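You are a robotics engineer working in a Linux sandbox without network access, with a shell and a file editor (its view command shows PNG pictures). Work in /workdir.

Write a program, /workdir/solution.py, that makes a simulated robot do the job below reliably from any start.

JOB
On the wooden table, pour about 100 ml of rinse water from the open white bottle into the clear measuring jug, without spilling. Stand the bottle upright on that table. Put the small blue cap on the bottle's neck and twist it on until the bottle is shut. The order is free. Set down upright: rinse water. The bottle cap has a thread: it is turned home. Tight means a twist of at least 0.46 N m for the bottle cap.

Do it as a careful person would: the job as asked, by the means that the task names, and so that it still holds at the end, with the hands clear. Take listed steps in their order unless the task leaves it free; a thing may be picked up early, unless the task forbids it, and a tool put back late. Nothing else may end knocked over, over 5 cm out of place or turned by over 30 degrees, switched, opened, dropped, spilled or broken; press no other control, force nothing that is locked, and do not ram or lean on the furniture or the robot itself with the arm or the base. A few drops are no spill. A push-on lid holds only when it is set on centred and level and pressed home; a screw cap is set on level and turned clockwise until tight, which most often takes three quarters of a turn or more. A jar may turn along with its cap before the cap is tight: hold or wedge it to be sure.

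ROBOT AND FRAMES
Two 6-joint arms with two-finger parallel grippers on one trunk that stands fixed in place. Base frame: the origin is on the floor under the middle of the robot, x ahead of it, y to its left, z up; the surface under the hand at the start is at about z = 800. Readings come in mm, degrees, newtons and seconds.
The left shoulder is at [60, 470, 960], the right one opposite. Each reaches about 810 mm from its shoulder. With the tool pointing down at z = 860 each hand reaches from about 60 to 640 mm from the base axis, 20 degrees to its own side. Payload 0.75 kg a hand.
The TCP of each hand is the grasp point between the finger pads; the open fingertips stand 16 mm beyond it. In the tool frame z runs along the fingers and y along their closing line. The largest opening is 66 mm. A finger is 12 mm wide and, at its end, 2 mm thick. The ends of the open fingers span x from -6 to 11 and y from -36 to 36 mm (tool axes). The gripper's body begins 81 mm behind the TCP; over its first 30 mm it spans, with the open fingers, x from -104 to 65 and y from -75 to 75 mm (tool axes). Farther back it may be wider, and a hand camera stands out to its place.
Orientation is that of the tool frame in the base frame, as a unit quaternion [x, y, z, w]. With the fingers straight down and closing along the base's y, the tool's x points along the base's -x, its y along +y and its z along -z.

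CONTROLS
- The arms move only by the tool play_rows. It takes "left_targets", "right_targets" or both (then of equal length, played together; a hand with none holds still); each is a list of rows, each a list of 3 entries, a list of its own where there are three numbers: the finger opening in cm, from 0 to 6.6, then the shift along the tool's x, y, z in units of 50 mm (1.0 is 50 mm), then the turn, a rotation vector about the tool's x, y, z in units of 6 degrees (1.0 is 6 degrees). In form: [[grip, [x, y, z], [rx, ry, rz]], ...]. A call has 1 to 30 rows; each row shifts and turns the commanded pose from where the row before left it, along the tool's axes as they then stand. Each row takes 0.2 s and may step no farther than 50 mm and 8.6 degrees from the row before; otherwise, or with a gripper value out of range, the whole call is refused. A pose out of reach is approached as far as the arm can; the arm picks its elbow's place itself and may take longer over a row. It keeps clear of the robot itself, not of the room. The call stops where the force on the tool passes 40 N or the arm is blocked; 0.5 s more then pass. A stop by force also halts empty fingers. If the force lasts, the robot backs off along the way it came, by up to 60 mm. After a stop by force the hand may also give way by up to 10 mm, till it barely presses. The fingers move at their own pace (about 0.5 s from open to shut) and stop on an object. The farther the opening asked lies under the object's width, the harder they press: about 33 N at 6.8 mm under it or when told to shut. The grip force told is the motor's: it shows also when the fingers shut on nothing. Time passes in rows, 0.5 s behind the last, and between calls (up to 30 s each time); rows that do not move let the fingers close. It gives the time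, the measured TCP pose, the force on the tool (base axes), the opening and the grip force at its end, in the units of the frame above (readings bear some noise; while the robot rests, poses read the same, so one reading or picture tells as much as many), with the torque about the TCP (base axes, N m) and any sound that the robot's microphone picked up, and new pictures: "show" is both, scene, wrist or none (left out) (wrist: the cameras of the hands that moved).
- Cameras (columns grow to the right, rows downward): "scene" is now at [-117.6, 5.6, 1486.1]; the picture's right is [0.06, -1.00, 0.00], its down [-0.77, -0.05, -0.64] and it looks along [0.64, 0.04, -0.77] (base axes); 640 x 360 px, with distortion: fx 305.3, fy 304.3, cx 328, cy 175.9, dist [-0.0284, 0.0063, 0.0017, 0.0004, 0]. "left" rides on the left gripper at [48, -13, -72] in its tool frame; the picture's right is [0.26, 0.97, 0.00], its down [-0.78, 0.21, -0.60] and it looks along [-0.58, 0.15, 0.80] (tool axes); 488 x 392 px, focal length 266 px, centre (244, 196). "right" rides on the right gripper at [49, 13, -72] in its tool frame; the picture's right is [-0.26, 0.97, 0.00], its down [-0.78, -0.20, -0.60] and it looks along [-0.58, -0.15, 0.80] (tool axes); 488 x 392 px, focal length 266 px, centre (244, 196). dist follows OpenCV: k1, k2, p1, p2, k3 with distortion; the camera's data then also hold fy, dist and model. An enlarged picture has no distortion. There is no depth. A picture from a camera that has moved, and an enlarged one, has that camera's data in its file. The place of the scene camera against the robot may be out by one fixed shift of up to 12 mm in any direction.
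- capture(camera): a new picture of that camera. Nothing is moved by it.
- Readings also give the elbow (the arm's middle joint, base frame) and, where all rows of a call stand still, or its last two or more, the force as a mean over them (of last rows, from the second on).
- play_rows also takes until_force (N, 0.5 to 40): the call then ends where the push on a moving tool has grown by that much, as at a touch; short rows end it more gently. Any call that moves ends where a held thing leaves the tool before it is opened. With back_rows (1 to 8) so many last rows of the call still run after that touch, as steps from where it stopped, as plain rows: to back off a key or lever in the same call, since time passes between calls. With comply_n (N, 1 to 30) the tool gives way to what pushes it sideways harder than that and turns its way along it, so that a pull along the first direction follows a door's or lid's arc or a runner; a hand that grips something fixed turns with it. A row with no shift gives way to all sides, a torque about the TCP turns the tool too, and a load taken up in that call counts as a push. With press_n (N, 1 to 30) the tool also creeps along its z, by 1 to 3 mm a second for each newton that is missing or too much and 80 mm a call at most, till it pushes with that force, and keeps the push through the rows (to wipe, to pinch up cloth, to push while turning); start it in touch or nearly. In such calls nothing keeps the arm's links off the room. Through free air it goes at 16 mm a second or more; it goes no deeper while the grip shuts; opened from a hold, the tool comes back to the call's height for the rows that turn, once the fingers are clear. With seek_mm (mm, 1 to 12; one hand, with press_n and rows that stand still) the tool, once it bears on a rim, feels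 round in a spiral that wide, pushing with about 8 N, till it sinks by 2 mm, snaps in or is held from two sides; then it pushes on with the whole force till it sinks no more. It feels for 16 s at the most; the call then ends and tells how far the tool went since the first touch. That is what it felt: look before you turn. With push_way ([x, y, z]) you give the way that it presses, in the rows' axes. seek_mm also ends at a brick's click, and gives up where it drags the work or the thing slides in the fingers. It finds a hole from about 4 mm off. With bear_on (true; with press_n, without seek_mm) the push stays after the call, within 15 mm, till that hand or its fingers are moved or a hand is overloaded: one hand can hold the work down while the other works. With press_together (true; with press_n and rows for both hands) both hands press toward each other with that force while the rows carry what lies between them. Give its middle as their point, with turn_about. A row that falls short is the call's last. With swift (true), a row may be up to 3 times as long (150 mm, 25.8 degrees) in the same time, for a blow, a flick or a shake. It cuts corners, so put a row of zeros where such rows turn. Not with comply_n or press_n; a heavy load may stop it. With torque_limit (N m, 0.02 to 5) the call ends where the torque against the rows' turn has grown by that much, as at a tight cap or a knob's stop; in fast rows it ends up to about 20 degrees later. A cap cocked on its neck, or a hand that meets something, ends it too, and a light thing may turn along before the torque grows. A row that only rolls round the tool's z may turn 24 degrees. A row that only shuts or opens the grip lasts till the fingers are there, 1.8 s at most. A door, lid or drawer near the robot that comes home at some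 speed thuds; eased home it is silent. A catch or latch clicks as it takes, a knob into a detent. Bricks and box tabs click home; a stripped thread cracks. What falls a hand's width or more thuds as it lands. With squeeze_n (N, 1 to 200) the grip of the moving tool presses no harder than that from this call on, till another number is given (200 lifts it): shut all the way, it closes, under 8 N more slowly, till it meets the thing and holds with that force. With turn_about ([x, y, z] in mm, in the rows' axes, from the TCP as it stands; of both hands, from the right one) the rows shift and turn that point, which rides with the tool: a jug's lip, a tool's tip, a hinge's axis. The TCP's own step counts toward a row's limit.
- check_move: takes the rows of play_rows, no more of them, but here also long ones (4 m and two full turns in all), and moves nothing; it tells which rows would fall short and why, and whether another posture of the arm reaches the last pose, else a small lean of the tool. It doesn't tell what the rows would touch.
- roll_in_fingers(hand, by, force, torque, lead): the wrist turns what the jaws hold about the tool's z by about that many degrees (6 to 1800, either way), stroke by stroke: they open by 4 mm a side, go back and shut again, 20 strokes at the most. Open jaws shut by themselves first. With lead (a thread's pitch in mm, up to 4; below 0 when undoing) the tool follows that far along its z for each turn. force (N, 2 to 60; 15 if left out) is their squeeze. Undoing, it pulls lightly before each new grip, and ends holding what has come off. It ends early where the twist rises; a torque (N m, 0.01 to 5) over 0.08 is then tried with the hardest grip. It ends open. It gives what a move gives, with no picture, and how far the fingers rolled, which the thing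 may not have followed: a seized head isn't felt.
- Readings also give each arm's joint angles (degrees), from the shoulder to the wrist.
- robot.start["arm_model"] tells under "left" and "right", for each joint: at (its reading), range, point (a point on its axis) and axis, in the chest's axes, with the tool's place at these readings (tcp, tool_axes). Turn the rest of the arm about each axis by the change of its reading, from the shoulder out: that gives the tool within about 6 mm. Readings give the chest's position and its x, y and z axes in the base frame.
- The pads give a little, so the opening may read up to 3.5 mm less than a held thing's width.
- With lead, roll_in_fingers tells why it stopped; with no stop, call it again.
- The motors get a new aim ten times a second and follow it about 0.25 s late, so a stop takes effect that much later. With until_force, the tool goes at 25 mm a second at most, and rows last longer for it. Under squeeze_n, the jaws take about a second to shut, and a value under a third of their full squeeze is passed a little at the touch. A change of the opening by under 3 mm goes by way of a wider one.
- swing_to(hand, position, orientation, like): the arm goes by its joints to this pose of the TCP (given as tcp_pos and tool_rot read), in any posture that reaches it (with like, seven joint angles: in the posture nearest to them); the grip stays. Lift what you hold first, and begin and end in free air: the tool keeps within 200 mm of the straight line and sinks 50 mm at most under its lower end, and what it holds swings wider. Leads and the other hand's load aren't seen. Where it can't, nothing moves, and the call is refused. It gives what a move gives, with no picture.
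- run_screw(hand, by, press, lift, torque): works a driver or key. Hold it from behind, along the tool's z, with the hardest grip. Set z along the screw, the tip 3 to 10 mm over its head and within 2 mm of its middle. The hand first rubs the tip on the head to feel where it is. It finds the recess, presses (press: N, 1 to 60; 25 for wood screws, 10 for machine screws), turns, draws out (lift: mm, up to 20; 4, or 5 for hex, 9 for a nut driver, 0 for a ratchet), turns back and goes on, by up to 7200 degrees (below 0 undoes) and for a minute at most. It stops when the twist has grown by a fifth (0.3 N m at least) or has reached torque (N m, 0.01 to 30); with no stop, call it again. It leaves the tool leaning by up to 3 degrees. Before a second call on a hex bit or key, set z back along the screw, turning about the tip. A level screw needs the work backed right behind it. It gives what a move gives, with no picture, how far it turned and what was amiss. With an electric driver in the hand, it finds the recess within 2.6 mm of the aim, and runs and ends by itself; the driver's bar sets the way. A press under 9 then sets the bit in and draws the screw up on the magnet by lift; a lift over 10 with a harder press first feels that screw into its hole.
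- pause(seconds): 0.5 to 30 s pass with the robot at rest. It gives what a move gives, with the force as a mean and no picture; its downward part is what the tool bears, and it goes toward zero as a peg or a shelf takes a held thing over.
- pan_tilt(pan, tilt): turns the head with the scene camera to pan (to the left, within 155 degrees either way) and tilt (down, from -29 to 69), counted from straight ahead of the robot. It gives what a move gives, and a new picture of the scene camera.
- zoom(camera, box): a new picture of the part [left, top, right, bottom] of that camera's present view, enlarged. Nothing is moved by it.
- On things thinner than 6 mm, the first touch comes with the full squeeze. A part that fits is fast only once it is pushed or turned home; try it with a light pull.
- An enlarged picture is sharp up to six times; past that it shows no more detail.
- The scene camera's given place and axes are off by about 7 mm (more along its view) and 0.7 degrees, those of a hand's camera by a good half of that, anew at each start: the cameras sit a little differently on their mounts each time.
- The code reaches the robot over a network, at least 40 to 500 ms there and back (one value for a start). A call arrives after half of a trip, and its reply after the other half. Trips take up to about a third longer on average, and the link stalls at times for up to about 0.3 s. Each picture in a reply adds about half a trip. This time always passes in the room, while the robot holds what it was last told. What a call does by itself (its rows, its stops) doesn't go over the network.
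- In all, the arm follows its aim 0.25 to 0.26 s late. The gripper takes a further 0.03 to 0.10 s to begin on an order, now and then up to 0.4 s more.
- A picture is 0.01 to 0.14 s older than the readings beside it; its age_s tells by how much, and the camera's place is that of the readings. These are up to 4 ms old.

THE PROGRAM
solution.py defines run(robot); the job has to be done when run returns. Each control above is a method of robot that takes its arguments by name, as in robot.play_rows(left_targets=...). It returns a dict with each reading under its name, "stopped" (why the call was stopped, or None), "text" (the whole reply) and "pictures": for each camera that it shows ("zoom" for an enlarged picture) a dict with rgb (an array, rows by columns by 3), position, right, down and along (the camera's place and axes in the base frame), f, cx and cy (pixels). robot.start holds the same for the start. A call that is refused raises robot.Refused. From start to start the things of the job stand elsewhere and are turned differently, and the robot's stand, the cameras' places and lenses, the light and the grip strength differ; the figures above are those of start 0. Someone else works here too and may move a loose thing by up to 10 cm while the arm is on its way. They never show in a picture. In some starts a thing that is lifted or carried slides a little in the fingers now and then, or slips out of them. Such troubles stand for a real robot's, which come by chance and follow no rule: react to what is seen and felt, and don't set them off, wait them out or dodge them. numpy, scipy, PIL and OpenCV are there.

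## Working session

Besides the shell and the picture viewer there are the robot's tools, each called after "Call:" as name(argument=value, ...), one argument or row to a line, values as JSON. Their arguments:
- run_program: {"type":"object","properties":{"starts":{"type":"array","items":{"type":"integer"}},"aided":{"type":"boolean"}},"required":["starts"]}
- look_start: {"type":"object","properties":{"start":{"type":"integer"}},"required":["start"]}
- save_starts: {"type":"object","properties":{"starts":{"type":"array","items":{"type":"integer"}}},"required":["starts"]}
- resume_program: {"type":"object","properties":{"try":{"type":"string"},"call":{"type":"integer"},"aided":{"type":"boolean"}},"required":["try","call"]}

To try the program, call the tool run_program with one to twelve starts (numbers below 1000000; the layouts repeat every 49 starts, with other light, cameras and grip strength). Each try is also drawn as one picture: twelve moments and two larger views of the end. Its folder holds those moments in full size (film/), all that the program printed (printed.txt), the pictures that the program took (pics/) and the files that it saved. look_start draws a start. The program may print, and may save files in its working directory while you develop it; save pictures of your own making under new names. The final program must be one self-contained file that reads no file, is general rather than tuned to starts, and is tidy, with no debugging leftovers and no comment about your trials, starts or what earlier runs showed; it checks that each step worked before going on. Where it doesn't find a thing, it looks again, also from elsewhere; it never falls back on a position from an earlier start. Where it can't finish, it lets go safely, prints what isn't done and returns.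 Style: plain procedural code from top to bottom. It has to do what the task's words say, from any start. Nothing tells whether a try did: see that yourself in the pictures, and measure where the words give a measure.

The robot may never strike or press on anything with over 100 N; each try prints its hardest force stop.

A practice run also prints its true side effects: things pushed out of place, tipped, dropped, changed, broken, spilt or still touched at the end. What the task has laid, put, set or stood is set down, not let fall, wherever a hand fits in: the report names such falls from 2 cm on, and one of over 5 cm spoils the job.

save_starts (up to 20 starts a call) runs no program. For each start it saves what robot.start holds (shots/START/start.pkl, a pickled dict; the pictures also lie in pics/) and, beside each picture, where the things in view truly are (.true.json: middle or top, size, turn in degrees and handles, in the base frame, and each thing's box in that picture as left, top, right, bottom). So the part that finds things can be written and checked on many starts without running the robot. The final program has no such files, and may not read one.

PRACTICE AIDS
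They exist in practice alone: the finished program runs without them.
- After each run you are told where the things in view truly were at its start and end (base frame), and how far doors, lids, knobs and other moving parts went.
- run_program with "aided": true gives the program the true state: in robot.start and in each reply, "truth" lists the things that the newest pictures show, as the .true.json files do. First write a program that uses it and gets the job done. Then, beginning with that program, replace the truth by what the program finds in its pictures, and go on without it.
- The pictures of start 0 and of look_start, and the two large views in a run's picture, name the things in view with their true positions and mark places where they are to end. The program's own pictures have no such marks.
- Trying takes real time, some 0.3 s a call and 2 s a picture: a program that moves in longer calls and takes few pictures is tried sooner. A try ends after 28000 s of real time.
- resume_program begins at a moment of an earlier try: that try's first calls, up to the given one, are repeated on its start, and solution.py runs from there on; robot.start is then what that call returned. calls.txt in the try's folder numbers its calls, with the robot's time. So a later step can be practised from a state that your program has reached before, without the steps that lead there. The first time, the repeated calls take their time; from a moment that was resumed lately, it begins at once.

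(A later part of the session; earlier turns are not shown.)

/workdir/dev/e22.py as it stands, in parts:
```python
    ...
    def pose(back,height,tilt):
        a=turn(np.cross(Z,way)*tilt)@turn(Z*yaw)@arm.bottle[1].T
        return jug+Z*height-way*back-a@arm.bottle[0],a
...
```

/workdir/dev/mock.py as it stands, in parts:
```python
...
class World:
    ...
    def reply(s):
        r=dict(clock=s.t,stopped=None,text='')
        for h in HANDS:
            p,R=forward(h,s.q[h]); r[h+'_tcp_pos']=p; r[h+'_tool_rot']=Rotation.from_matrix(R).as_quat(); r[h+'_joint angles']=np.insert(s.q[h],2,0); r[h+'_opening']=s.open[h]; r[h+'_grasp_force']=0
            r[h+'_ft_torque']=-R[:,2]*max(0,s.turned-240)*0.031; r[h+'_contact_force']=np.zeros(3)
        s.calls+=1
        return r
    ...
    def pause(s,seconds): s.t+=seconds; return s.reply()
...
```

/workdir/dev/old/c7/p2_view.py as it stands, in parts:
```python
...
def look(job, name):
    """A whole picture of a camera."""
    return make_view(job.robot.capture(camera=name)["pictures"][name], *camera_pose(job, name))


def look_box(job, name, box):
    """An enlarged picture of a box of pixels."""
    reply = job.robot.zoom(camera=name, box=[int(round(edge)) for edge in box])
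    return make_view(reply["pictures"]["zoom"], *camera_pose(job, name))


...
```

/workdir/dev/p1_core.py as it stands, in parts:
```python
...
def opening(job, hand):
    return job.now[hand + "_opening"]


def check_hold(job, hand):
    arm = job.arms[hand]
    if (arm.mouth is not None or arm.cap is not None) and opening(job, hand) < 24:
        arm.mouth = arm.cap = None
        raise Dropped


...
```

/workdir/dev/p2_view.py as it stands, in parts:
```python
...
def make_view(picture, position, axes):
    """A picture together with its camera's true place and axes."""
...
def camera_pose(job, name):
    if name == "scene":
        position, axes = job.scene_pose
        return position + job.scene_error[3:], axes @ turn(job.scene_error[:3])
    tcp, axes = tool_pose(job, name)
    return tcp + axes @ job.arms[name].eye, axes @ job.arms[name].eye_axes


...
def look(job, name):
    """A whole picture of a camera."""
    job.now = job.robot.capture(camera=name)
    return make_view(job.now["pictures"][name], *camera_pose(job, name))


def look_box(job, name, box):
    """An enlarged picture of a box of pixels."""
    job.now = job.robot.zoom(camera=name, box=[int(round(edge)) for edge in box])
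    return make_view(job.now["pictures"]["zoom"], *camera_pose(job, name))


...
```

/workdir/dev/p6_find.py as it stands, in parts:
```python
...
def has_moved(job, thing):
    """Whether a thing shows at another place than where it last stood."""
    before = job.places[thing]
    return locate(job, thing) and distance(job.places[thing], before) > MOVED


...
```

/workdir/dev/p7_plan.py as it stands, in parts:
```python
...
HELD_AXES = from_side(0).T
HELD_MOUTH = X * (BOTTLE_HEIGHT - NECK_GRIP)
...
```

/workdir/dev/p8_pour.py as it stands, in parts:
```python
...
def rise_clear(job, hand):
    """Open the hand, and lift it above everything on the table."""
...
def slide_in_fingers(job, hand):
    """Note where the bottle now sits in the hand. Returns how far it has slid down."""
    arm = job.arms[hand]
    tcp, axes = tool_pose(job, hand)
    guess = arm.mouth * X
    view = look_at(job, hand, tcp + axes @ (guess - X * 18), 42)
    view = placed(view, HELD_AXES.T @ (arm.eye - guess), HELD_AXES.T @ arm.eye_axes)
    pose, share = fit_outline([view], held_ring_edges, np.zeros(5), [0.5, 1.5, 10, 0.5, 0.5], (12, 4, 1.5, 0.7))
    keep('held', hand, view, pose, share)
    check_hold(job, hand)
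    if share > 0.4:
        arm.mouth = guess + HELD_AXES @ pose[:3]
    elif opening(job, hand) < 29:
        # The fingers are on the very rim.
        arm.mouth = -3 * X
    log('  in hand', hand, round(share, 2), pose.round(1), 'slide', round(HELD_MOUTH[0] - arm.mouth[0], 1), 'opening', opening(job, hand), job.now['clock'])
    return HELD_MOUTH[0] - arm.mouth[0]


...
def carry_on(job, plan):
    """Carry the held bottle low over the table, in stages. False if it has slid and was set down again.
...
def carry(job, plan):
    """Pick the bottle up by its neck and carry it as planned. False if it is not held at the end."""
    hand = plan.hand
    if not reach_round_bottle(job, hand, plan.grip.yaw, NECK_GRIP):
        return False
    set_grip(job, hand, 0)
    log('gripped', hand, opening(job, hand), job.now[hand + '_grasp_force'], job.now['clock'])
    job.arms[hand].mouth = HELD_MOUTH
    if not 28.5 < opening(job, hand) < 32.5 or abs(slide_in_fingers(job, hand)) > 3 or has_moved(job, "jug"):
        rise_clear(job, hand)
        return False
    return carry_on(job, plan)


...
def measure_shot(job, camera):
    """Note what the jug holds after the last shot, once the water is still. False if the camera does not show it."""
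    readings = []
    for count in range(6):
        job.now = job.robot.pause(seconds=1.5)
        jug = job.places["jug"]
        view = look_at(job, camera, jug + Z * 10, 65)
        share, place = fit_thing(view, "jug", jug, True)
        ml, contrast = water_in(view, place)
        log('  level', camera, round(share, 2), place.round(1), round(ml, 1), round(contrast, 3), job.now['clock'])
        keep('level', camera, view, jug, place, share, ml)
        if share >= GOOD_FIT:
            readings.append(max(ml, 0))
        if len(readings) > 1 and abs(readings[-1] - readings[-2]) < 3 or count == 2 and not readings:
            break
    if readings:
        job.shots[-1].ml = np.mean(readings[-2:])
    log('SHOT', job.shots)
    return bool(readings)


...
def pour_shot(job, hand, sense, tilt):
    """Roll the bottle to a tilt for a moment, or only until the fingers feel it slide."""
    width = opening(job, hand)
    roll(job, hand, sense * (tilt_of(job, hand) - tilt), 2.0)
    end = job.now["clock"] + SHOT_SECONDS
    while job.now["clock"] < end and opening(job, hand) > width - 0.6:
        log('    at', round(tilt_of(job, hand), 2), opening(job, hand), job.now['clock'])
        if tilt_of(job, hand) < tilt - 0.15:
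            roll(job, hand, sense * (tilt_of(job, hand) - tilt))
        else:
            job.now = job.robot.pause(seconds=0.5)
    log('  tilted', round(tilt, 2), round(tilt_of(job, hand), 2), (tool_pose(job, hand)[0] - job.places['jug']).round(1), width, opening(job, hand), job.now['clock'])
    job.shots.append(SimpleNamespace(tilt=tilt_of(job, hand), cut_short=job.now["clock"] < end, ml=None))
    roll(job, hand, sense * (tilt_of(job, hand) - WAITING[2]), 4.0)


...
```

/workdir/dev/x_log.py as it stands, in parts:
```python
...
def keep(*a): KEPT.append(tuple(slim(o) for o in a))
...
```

```bash
cd /workdir && cat dev/p9*.py; cat dev/brief.sh dev/build.sh
```

```text
# ---------------------------------------------------------------- capping

# How far below the rim the cap's open side is at least once the cap is seated.
SEATED = 6.0
# Twists in N m: the one to stop at, and the least that counts as tight with the friction of the wrist in it.
FIRM_TWIST, LEAST_TWIST = 0.78, 0.6
# A cap that gets tight within a smaller turn is cocked.
LEAST_TURN = 170.0


def cap_in_fingers(job, hand):
    """Note where the cap sits in the hand. Returns its pose (open side and lean), None if unclear, and the view."""
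    arm = job.arms[hand]
    tcp, axes = tool_pose(job, hand)
    guess = tcp + axes @ arm.cap
    view = look_at(job, hand, guess, 36)
    lean = np.degrees([axes[1, 2], -axes[0, 2]])
    pose, share = max((fit_outline([view], held_cap_edges, np.r_[guess, lean + axes[:2, 1] * pivot], [5, 5, 5, 8, 8],
                                   (5, 2, 0.7, 0.5)) for pivot in (0, -7, 7)), key=lambda fit: fit[1])
    log('  cap in hand', round(share, 2), (axes.T @ (pose[:3] - tcp)).round(1), 'lean', pose[3:].round(1), 'pivot', (axes[:2, :2].T @ (pose[3:] - lean)).round(1), opening(job, hand), job.now['clock'])
    keep('cap', hand, view, pose, share)
    check_hold(job, hand)
    if share < 0.35:
        return None, view
    arm.cap = axes.T @ (pose[:3] - tcp)
    return pose, view


def close_on_cap(job, grip):
    """Come down on the cap, watching it, and grip it. False if things have moved, or if it was missed."""
    hand, planned = grip.hand, job.places["cap"]
    over, (near, axes), (at, _) = top_approach(hand, planned, grip.yaw, grip.lean)
    travel(job, hand, posture(hand, *over))
    if any(has_moved(job, thing) for thing in ("cap", "jug", "bottle")):
        return False
    cap = np.r_[planned[:2], job.arms[hand].table]
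    for goal, within in ((near, 2.5), (at + Z * 12, 1.2)):
        glide(job, hand, [(goal + cap - planned, axes)], mm=20)
        settle(job, hand, goal + cap - planned, axes, within, tries=5)
        cap = sight(job, hand, "cap", cap, 2.0)
        if cap is None:
            rise_clear(job, hand)
            return False
    settle(job, hand, at + cap - planned, axes, 1.2)
    set_grip(job, hand, 0)
    log('cap gripped', opening(job, hand), job.now['clock'])
    if not 34 < opening(job, hand) < 39:
        rise_clear(job, hand)
        return False
    arm, (tcp, axes) = job.arms[hand], tool_pose(job, hand)
    arm.cap, arm.table, job.places["cap"], job.cap_grip = axes.T @ (cap - tcp), cap[2], np.r_[cap[:2], TABLE], grip
    return True


def lay_cap(job, hand):
    """Bring the cap down to its place on the table, and let go."""
    arm, (tcp, axes) = job.arms[hand], tool_pose(job, hand)
    if distance(tcp, job.places["bottle"]) < 30:
        glide(job, hand, [(np.r_[tcp[:2], TABLE + OVER_NECK], axes)], mm=10, free=False)
    if tcp[2] > TABLE + 120:
        over, (near, axes), _ = top_approach(hand, job.places["cap"], job.cap_grip.yaw, job.cap_grip.lean)
        travel(job, hand, posture(hand, *over))
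        glide(job, hand, [(near, axes)], mm=20)
    tcp = np.r_[job.places["cap"][:2], arm.table] - axes @ arm.cap
    glide(job, hand, [(tcp + Z * 12, axes)], mm=15)
    settle(job, hand, tcp + Z * 8, axes, 2.5, tries=3)
    glide(job, hand, [(tcp - Z * 4, axes)], mm=4, free=False)
    rise_clear(job, hand)


def fetch_cap(job):
    """Find all three things, and bring the cap to where a hand can grip it from straight above if it lies farther off."""
    for _ in range(8):
        find(job, "bottle", "jug", "cap")
        start = job.places["cap"]
        if easiest(grip for hand in HANDS for grip in cap_grips(job, hand, {"cap": start})).ease > 0.15:
            return
        grip = easiest(grip for hand in HANDS for lean in (15, 28) for grip in cap_grips(job, hand, job.places, lean))
        if grip.ease <= 0:
            break
        hand, axes = grip.hand, top_approach(grip.hand, start, grip.yaw, grip.lean)[0][1]
        ways = ([(start + Z * 45, axes), (place + Z * 45, axes)] for place in free_places(job, "cap", start)
                if easiest(cap_grips(job, hand, {**job.places, "cap": place})).ease > 0.8)
        way = next((way for way in ways if ease(job, hand, way, posts_but(job.places, "cap")) > 0), None)
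        log('fetch', grip, way and way[1][0])
        if way is None:
            break
        if close_on_cap(job, grip):
            glide(job, hand, way, mm=15)
            job.places["cap"] = np.r_[way[1][0][:2], TABLE]
            cap_in_fingers(job, hand)
            lay_cap(job, hand)
    raise GiveUp("the cap is out of reach")


def cap_over_neck(job, hand, mouth):
    """The bottle's mouth, from the same picture as the held cap's place; None if either is not found."""
    cap, view = cap_in_fingers(job, hand)
    if cap is None:
        return None
    hiding = [cap[:3] + CAP @ leaning(cap[3:]).T]
    pose, share = fit_outline([view], lambda *seen: ring_edges(*seen, hiding), np.r_[mouth, 0, 0], [5, 5, 2, 0.3, 0.3],
                              (6, 2, 0.7, 0.5))
    log('  neck', round(share, 2), pose[:3].round(1), 'cap-neck', (cap[:3] - pose[:3]).round(1))
    return pose[:3] if share > 0.4 else None


def seat_cap(job, hand):
    """Hook the held cap over the neck at a slant, level it and push it down. Returns whether it is seated."""
    arm = job.arms[hand]
    mouth = np.r_[job.places["bottle"][:2], arm.table + BOTTLE_HEIGHT]
    level = from_above(heading(-tool_pose(job, hand)[1][:, 0]))
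    slanted, aside = level @ turn(Y * -8), level[:, 0] * 1.5
    for _ in range(4):
        glide(job, hand, [(mouth + aside + Z * 18 - slanted @ arm.cap, slanted)], mm=10)
        for height, within in ((15, 2.5), (5, 1.0), (5, 1.0)):
            settle(job, hand, mouth + aside + Z * height, slanted, within, arm.cap)
            mouth = cap_over_neck(job, hand, mouth)
            if mouth is None:
                return False
        for shift, axes in ((aside - Z * 4, slanted), (-aside - Z * 5, slanted), (-aside / 2 - Z * 8, level),
                            (-Z * 13, level)):
            nudge(job, hand, pose_error(job, hand, mouth + shift, axes, arm.cap), arm.cap, axes is slanted, free=False)
        cap, _ = cap_in_fingers(job, hand)
        if cap is None:
            return False
        log('seated?', (cap[:3] - mouth).round(1), cap[3:].round(1), job.now['clock'])
        if mouth[2] - cap[2] > SEATED and np.linalg.norm(cap[3:]) < 3.5:
            return True
        glide(job, hand, [(mouth + Z * 16 - level @ arm.cap, level)], mm=5, free=False)
    return False


def twist_of(job, hand):
    """The twist with which the hand turns the cap clockwise, in N m."""
    return -float(job.now[hand + "_ft_torque"] @ read_pose(job.now, hand)[1][:, 2])


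def twist_tight(job, hand):
    """Turn the seated cap clockwise, taking new grips as needed. Returns the twist reached and the angle turned."""
    turned, twists = 0.0, [0.0]
    while turned < 900 and max(twists) < FIRM_TWIST:
        if SIDE[hand] * read_joints(job.now, hand)[5] > 155:
            set_grip(job, hand, 50)
            roll(job, hand, -240)
            set_grip(job, hand, 0)
        step = 5.0 if twists[-1] > 0.25 else 12.0
        roll(job, hand, step)
        turned += step
        twists.append(twist_of(job, hand))
        log('  twist', turned, round(twists[-1], 2), job.now[other(hand) + '_ft_torque'], opening(job, hand), opening(job, other(hand)), (tool_pose(job, hand)[0]).round(1), round(tool_pose(job, other(hand))[0][2], 1))
        if len(twists) > 8 and min(twists[-8:]) > 0.3 and max(twists[-4:]) < max(twists[-8:-4]) + 0.02:
            break
    return max(twists), turned


def hold_bottle(job, hand, yaw):
    """Take a light hold of the standing bottle's shoulder, bearing down so that the fingers do not ride up it."""
    if not reach_round_bottle(job, hand, yaw, SHOULDER_GRIP):
        return False
    tcp, axes = tool_pose(job, hand)
    set_grip(job, hand, 0, squeeze=8)
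    log('holding', hand, opening(job, hand), job.now[hand + '_grasp_force'], round(tool_pose(job, hand)[0][2] - tcp[2], 1))
    glide(job, hand, [(tcp - Z * 18, axes)], mm=5, free=False)
    log('holding', hand, opening(job, hand), job.now[hand + '_grasp_force'], round(tool_pose(job, hand)[0][2] - tcp[2], 1), job.now['clock'])
    if not 40 < opening(job, hand) < WIDE_OPEN - 1.5:
        release(job, hand)
        return False
    return True


def release(job, hand):
    """Stop pressing, open the hand and lift it clear."""
    relax(job, hand)
    rise_clear(job, hand)


def screw_on(job, grip):
    """Pick the cap up, seat it and twist it on. Returns the twist reached, or None with the cap back on the table."""
    hand, arm = grip.hand, job.arms[grip.hand]
    if not close_on_cap(job, grip):
        return None
    over, near, _ = top_approach(hand, job.places["cap"], grip.yaw, 0)

    def sits_well():
        return cap_in_fingers(job, hand)[0] is not None and arm.cap[2] < CAP_GRIP + 4

    glide(job, hand, [(near[0] - Z * 20, near[1])], mm=8)
    if sits_well():
        glide(job, hand, [near, over], mm=20)
        above = posture(hand, job.places["bottle"] + Z * OVER_NECK, from_above(0))
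        travel(job, hand, np.r_[above[:5], arm.offsets[5] - 160 * SIDE[hand]])
        for _ in range(3):
            if not (sits_well() and seat_cap(job, hand)):
                break
            checkpoint(job, 'seated')
            set_grip(job, other(hand), 0)
            twist, turned = twist_tight(job, hand)
            cap_in_fingers(job, hand)
            log('twisted', twist, turned)
            if turned > LEAST_TURN:
                release(job, hand)
                return twist
            roll(job, hand, -turned)
    lay_cap(job, hand)
    return None


def cap_is_on(job):
    """Whether a camera shows the cap level and low on the neck of the standing bottle."""
    def shows_cap(camera):
        if not confirm(job, camera, "bottle", job.places["bottle"]):
            return False
        guess = job.places["bottle"] + Z * (BOTTLE_HEIGHT - 11)
        view = look_at(job, camera, guess, 40)
        pose, share = fit_outline([view], cap_edges, [*guess, 0, 0], [1, 1, 4, 2, 2], (5, 2, 1))
        log('final', round(share, 2), (pose[:3] - guess).round(1), pose[3:].round(1))
        keep('final', view, pose)
        return share > 0.5 and abs(pose[2] - guess[2]) < 5

    find(job, "bottle")
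    return shows_cap("scene") or look_around(job, job.places["bottle"] + Z * BOTTLE_HEIGHT, shows_cap)


def shut_bottle(job):
    """Hold the bottle with one hand, and with the other put the cap on and twist it tight."""
    for _ in range(16):
        fetch_cap(job)
        if improve_place(job, lambda place: plan_capping(job, place).ease):
            continue
        plan = plan_capping(job, job.places["bottle"])
        holder = other(plan.grip.hand)
        log('cap plan', plan, job.now['clock'])
        if hold_bottle(job, holder, plan.hold.yaw):
            twist = screw_on(job, plan.grip)
            park(job, [plan.grip.hand])
            release(job, holder)
            if twist is not None:
                if twist < LEAST_TWIST or not cap_is_on(job):
                    raise GiveUp("the cap could not be twisted tight")
                return
    raise GiveUp("the cap could not be put on the neck")


# ---------------------------------------------------------------- the job

def new_job(robot):
    start = robot.start
    return SimpleNamespace(robot=robot, now=start, scene_error=np.zeros(6), places={}, shots=[],
                           arms={hand: new_arm(start, hand) for hand in HANDS},
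                           lenses={name: make_view(picture, None, None) for name, picture in start["pictures"].items()})


def let_go(job):
    """Put down what the hands hold, and draw them back."""
    for hand in HANDS:
        if job.arms[hand].cap is not None:
            lay_cap(job, hand)
        elif job.arms[hand].mouth is not None:
            set_down(job, hand)
    for hand in sorted(HANDS, key=lambda hand: -tool_pose(job, hand)[0][2]):
        if job.arms[hand].grip == 0 or tool_pose(job, hand)[0][2] < TABLE + OVER_NECK:
            release(job, hand)
        park(job, [hand])


def persist(job, step):
    """Do a step, and begin it anew whenever something has slipped out of a hand."""
    for _ in range(12):
        try:
            return step(job)
        except Dropped:
            log('DROPPED', job.now['clock'])
            let_go(job)
    raise GiveUp("things kept slipping out of the hand")


def run(robot):
    job = new_job(robot)
    not_done = "the water is not poured and the bottle is not shut"
    try:
        park(job)
        calibrate(job)
        checkpoint(job, 'calibrated')
        persist(job, fetch_cap)
        persist(job, pour_water)
        checkpoint(job, 'poured')
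        not_done = "the bottle is not shut"
        persist(job, shut_bottle)
        print(f"Done: about {job.shots[-1].ml:.0f} ml are poured, the bottle stands upright and its cap is tight.")
    except (GiveUp, robot.Refused) as reason:
        print(f"Not done: {not_done}, because {reason}.")
        try:
            persist(job, let_go)
        except (GiveUp, robot.Refused) as reason:
            print(f"The hands could not be cleared, because {reason}.")
#!/bin/bash
for f in "$@"; do echo; echo == $f; grep -v -e '^  twist' -e '^SHOT' -e "^    way" -e "^    at" -e travel -e settled -e confirm -e sight -e 'down ' -e '  neck' -e 'cap in hand' -e 'PRESS' /workdir/runs/$f/printed.txt | sed -e 's/namespace//g; s/array//g; s/\([0-9]\.[0-9][0-9]\)[0-9]*/\1/g; s/  */ /g; s/watching=([^)]*)//' | cut -c1-230 | awk '/in hand/{ if ($0 ~ /slide/) {match($0,/slide [-0-9.]+/); s=substr($0,RSTART+6,RLENGTH-6); match($0,/opening [-0-9.]+/); o=substr($0,RSTART+8,RLENGTH-8); printf " [%s|%s]", s,o; next}} /carried/{printf " c%s%s", $2, ($3=="True"?"":"d"); next} /halfway/{printf " HALF"; next} /level/{printf " L=%s", $(NF-2); next} /swung/{printf " SW"; next} {printf "\n%s", $0}' ; done
#!/bin/bash
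# debug build: build.sh ; final build: build.sh final
cd /workdir/dev
if [ "$1" = final ]; then python3 strip.py > ../solution.py; else cat p[1-9]_*.py x_log.py > ../solution.py; fi
python3 -m py_compile ../solution.py && (python3 -m pyflakes ../solution.py 2>/dev/null; wc -l ../solution.py)
```

```bash
cd /workdir && python3 - <<'E'
import re
p='dev/p2_view.py'; s=open(p).read()
s=s.replace('''    job.now = job.robot.capture(camera=name)
    return make_view(job.now["pictures"][name], *camera_pose(job, name))''','''    return make_view(job.robot.capture(camera=name)["pictures"][name], *camera_pose(job, name))''')
s=s.replace('''    job.now = job.robot.zoom(camera=name, box=[int(round(edge)) for edge in box])
    return make_view(job.now["pictures"]["zoom"], *camera_pose(job, name))''','''    reply = job.robot.zoom(camera=name, box=[int(round(edge)) for edge in box])
    return make_view(reply["pictures"]["zoom"], *camera_pose(job, name))''')
open(p,'w').write(s)
E
grep -n "def capture" -A12 dev/mock.py; grep -n "def zoom" -A16 dev/mock.py; cat runs/039_start0/calls.txt; dev/build.sh
```

```text
1 3.7 s play_rows
2 7.5 s play_rows
3 8.8 s pan_tilt
4 9.4 s zoom
5 9.8 s zoom
6 10.1 s zoom
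7 10.4 s zoom
1771 ../solution.py
```

```bash
cd /workdir && python3 - <<'E'
p='dev/p8_pour.py'; s=open(p).read()
s=s.replace('''    keep('held', hand, view, pose, share)
    check_hold(job, hand)
    if share > 0.4:
        arm.mouth = guess + HELD_AXES @ pose[:3]
    elif opening(job, hand) < 29:
        # The fingers are on the very rim.
        arm.mouth = -3 * X
''','''    keep('held', hand, view, pose, share)
    if share > 0.4:
        arm.mouth = guess + HELD_AXES @ pose[:3]
    else:
        wait(job, 0.5)
        if opening(job, hand) < 29:
            # The fingers are on the very rim.
            arm.mouth = -3 * X
''')
s=s.replace('''        job.now = job.robot.pause(seconds=1.5)
''','''        wait(job, 1.5)
''').replace('''            job.now = job.robot.pause(seconds=0.5)
''','''            wait(job, 0.5)
''')
s=s.replace('''    job.arms[hand].mouth = HELD_MOUTH
    if not 28.5 < opening(job, hand) < 32.5 or abs(slide_in_fingers(job, hand)) > 3 or has_moved(job, "jug"):
        rise_clear(job, hand)
        return False
    return carry_on(job, plan)
''','''    if 28.5 < opening(job, hand) < 32.5:
        job.arms[hand].mouth = HELD_MOUTH
        if abs(slide_in_fingers(job, hand)) <= 3 and not has_moved(job, "jug"):
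            return carry_on(job, plan)
    rise_clear(job, hand)
    return False
''')
open(p,'w').write(s)
p='dev/p9_cap.py'; s=open(p).read()
s=s.replace('''    check_hold(job, hand)
    if share < 0.35:
        return None, view
''','''    if share < 0.35:
        wait(job, 0.5)
        return None, view
''')
open(p,'w').write(s)
p='dev/p1_core.py'; s=open(p).read()
s=s.replace('''def check_hold(job, hand):
    arm = job.arms[hand]
    if (arm.mouth is not None or arm.cap is not None) and opening(job, hand) < 24:
        arm.mouth = arm.cap = None
        raise Dropped
''','''def check_holds(job):
    for hand, arm in job.arms.items():
        if (arm.mouth is not None or arm.cap is not None) and opening(job, hand) < 24:
            arm.mouth = arm.cap = None
            raise Dropped


def wait(job, seconds):
    job.now = job.robot.pause(seconds=seconds)
    check_holds(job)
''').replace('''        check_hold(job, hand)
        if job.now["stopped"]:''','''        check_holds(job)
        if job.now["stopped"]:''')
open(p,'w').write(s)
E
grep -n "check_hold" dev/*.py; grep -n "capture\|zoom\|def pause" dev/mock.py; dev/build.sh
```

```text
dev/p1_core.py:187:def check_holds(job):
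dev/p1_core.py:196:    check_holds(job)
dev/p1_core.py:218:        check_holds(job)
68:    def pause(s,seconds): s.t+=seconds; return s.reply()
1778 ../solution.py
```

```bash
cd /workdir && cat dev/mock.py
```

```text
"""Kinematic dry run: exact arms, perception by truth, random disturbances."""
from v import *
import t9, v, io, contextlib
G=v.__dict__
class World:
    def __init__(s,n,trouble):
        s.rng=np.random.default_rng(n); j=t9.mkjob(n); s.table=j.table; s.trouble=trouble
        s.pose={k:[p.copy()+(Z*188 if k=='bottle' else 0),np.eye(3)] for k,p in j.places.items()}
        s.start=pickle.load(open(f'/workdir/shots/{n}/start.pkl','rb'))
        s.q={h:read_joints(s.start,h) for h in HANDS}; s.aim={h:read_pose(s.start,h) for h in HANDS}
        s.open={h:66. for h in HANDS}; s.held={h:None for h in HANDS}; s.t=0; s.ml=0; s.turned=0; s.calls=0; s.notes=[]; s.moved=False; s.mingap=(99,''); s.Refused=OverflowError
    def reply(s):
        r=dict(clock=s.t,stopped=None,text='')
        for h in HANDS:
            p,R=forward(h,s.q[h]); r[h+'_tcp_pos']=p; r[h+'_tool_rot']=Rotation.from_matrix(R).as_quat(); r[h+'_joint angles']=np.insert(s.q[h],2,0); r[h+'_opening']=s.open[h]; r[h+'_grasp_force']=0
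            r[h+'_ft_torque']=-R[:,2]*max(0,s.turned-240)*0.031; r[h+'_contact_force']=np.zeros(3)
        s.calls+=1
        return r
    def play_rows(s,left_targets=None,right_targets=None,**k):
        for h,rows in (('left',left_targets),('right',right_targets)):
            if rows is None: continue
            assert 1<=len(rows)<=30
            for g,d,w in rows:
                d=np.array(d)*50; w=np.array(w)*6; assert np.linalg.norm(d)<=50 and np.linalg.norm(w)<=8.6 and 0<=g<=6.6
                p,R=s.aim[h]; s.aim[h]=p+R@d,R@turn(w); p,R=s.aim[h]; p=p.copy(); s.t+=.2
                q=posture(h,p,R)
                if q is None: s.notes.append('unreachable '+h); continue
                p,R=forward(h,np.clip(s.q[h],q-STICKING*1.1,q+STICKING*1.1))
                if s.held[h]:
                    name,lp,lR=s.held[h]; z=(p+R@lp)[2]
                    floor=988 if name=='bottle' else (978 if distance(p+R@lp,s.pose['bottle'][0])<4 else 800)
                    if z<floor: p[2]+=floor-z
                q=posture(h,p,R)
                if q is None: s.notes.append('unreachable '+h); continue
                if np.any(q<JOINT_RANGE[:,0]) or np.any(q>JOINT_RANGE[:,1]): s.notes.append('limit %s %s'%(h,q.round()))
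                if np.abs(q-s.q[h]).max()>40: s.notes.append('jump %s %s'%(h,(q-s.q[h]).round()))
                s.q[h]=q
                if g*10<s.open[h]-1 and not s.held[h]:
                    s.open[h]=g*10
                    for name,(op,oR) in s.pose.items():
                        l=R.T@(op-p)
                        if name=='bottle' and distance(op,p)<5 and 0<op[2]-p[2]<50: s.open[h]=30.3 if op[2]-p[2]<25 else 56; s.held[h]=[name,l,R.T@oR]
                        if name=='cap' and distance(op,p)<12 and 5<p[2]-op[2]<28: s.open[h]=36.2; s.held[h]=[name,l,R.T@oR]
                elif g*10>s.open[h]:
                    s.open[h]=g*10; s.held[h]=None
                if s.held[h] and s.open[h]<50:
                    name,lp,lR=s.held[h]
                    high=(p+R@lp)[2]>(1000 if name=='bottle' else 820) and not(name=='cap' and distance(p,s.pose['bottle'][0])<30 and p[2]<1010)
                    if high and s.trouble==2 and s.rng.random()<.01: s.held[h][1]=lp=lp-lR[:,2]*s.rng.uniform(5,10); s.notes.append('slide '+name)
                    s.pose[name]=[p+R@lp,R@lR]
                    if high and s.trouble==3 and not s.moved and s.rng.random()<.03 and (R@lR)[2,2]>.99:
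                        s.moved=True; s.held[h]=None; s.open[h]=0; s.pose[name][0][2]=988 if name=='bottle' else 800; s.notes.append('drop '+name)
                    if name=='cap' and abs(s.pose[name][0][2]-978)<1: s.turned+=w[2]
                    if name=='bottle': 
                        tilt=np.degrees(np.arccos(min(1,s.pose[name][1][2,2]))); s.ml=max(s.ml,(tilt-78.3)*19)
                if s.trouble==1 and not s.moved:
                    name=['bottle','jug','cap'][s.seed%3]
                    if np.linalg.norm(p-s.pose[name][0])<(170 if name!='jug' else 300) and not any(x and x[0]==name for x in s.held.values()):
                        for _ in range(100):
                            new=s.pose[name][0]+toward(s.rng.uniform(0,360))*s.rng.uniform(40,100)
                            if cv2.pointPolygonTest(s.table[:,:2].astype(np.float32),tuple(new[:2]),True)>50 and all(distance(new,o[0])>(140 if 'jug' in (k,name) else 70) for k,o in s.pose.items() if k!=name): break
                        s.pose[name][0]=new; s.moved=True; s.notes.append('moved %s %s'%(name,new.round()))
                balls=arm_balls(h,q,s.open[h])
                s.mingap=min(s.mingap,(gap_between(balls,arm_balls(other(h),s.q[other(h)],s.open[other(h)])),'arms'),(gap_to_posts(balls,posts_but({'jug':s.pose['jug'][0]},'')),'jug'))
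                if distance(p,s.pose['bottle'][0])>30 and not (s.held[h] and s.held[h][0]=='bottle'): s.mingap=min(s.mingap,(gap_to_posts(balls,posts_but({'bottle':s.pose['bottle'][0]},'')),'bottle'))
        s.t+=.7
        return s.reply()
    def pause(s,seconds): s.t+=seconds; return s.reply()
def patch(w):
    def calibrate(job):
        p=w.start['pictures']['scene']; job.scene_pose=np.array(p['position']),picture_axes(p); job.table=w.table
    def confirm(job,camera,thing,place):
        ok=distance(place,w.pose[thing][0])<14
        if ok: job.places[thing]=np.r_[w.pose[thing][0][:2],800.]
        return ok
    def search(job,camera,thing,view): return confirm(job,camera,thing,w.pose[thing][0])
    def sight(job,hand,thing,guess,d): return w.pose[thing][0].copy() if np.linalg.norm(guess-w.pose[thing][0])<15 else None
    def slide_in_fingers(job,hand):
        arm=job.arms[hand]; arm.mouth=w.held[hand][1] if w.held[hand] else -3*X
        return HELD_MOUTH[0]-arm.mouth[0]
    def cap_in_fingers(job,hand):
        if not w.held[hand]: return None,None
        job.arms[hand].cap=w.held[hand][1]; return np.r_[w.pose['cap'][0],0,0],None
    def cap_over_neck(job,hand,mouth): return None if cap_in_fingers(job,hand)[0] is None else w.pose['bottle'][0].copy()
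    def measure_shot(job,camera): job.shots[-1].ml=w.ml; return True
    def cap_is_on(job): return True
    def table_tiles(job): return [None]
    def look(job,name): return None
    def checkpoint(job,name): pass
    G.update({k:f for k,f in locals().items() if k!='w'})
trouble=int(sys.argv[1])
for n in map(int,sys.argv[2:]):
    try: w=World(n,trouble)
    except KeyError: continue
    w.seed=n; patch(w); t0=time.process_time(); out=io.StringIO()
    try:
        with contextlib.redirect_stdout(out): G['main'](w)
    except Exception: print(out.getvalue()[-1500:]); traceback.print_exc()
    open(f'/tmp/mock{n}.txt','w').write(out.getvalue()); L=out.getvalue().split('\n')
    print(n,L[-2][:60],'| t',round(w.t),'calls',w.calls,'cpu',round(time.process_time()-t0),'gap',round(w.mingap[0]),w.mingap[1],'grips',sum(l.startswith('gripped') for l in L),sum(l.startswith('cap gripped') for l in L),w.notes[:5],flush=True)
```

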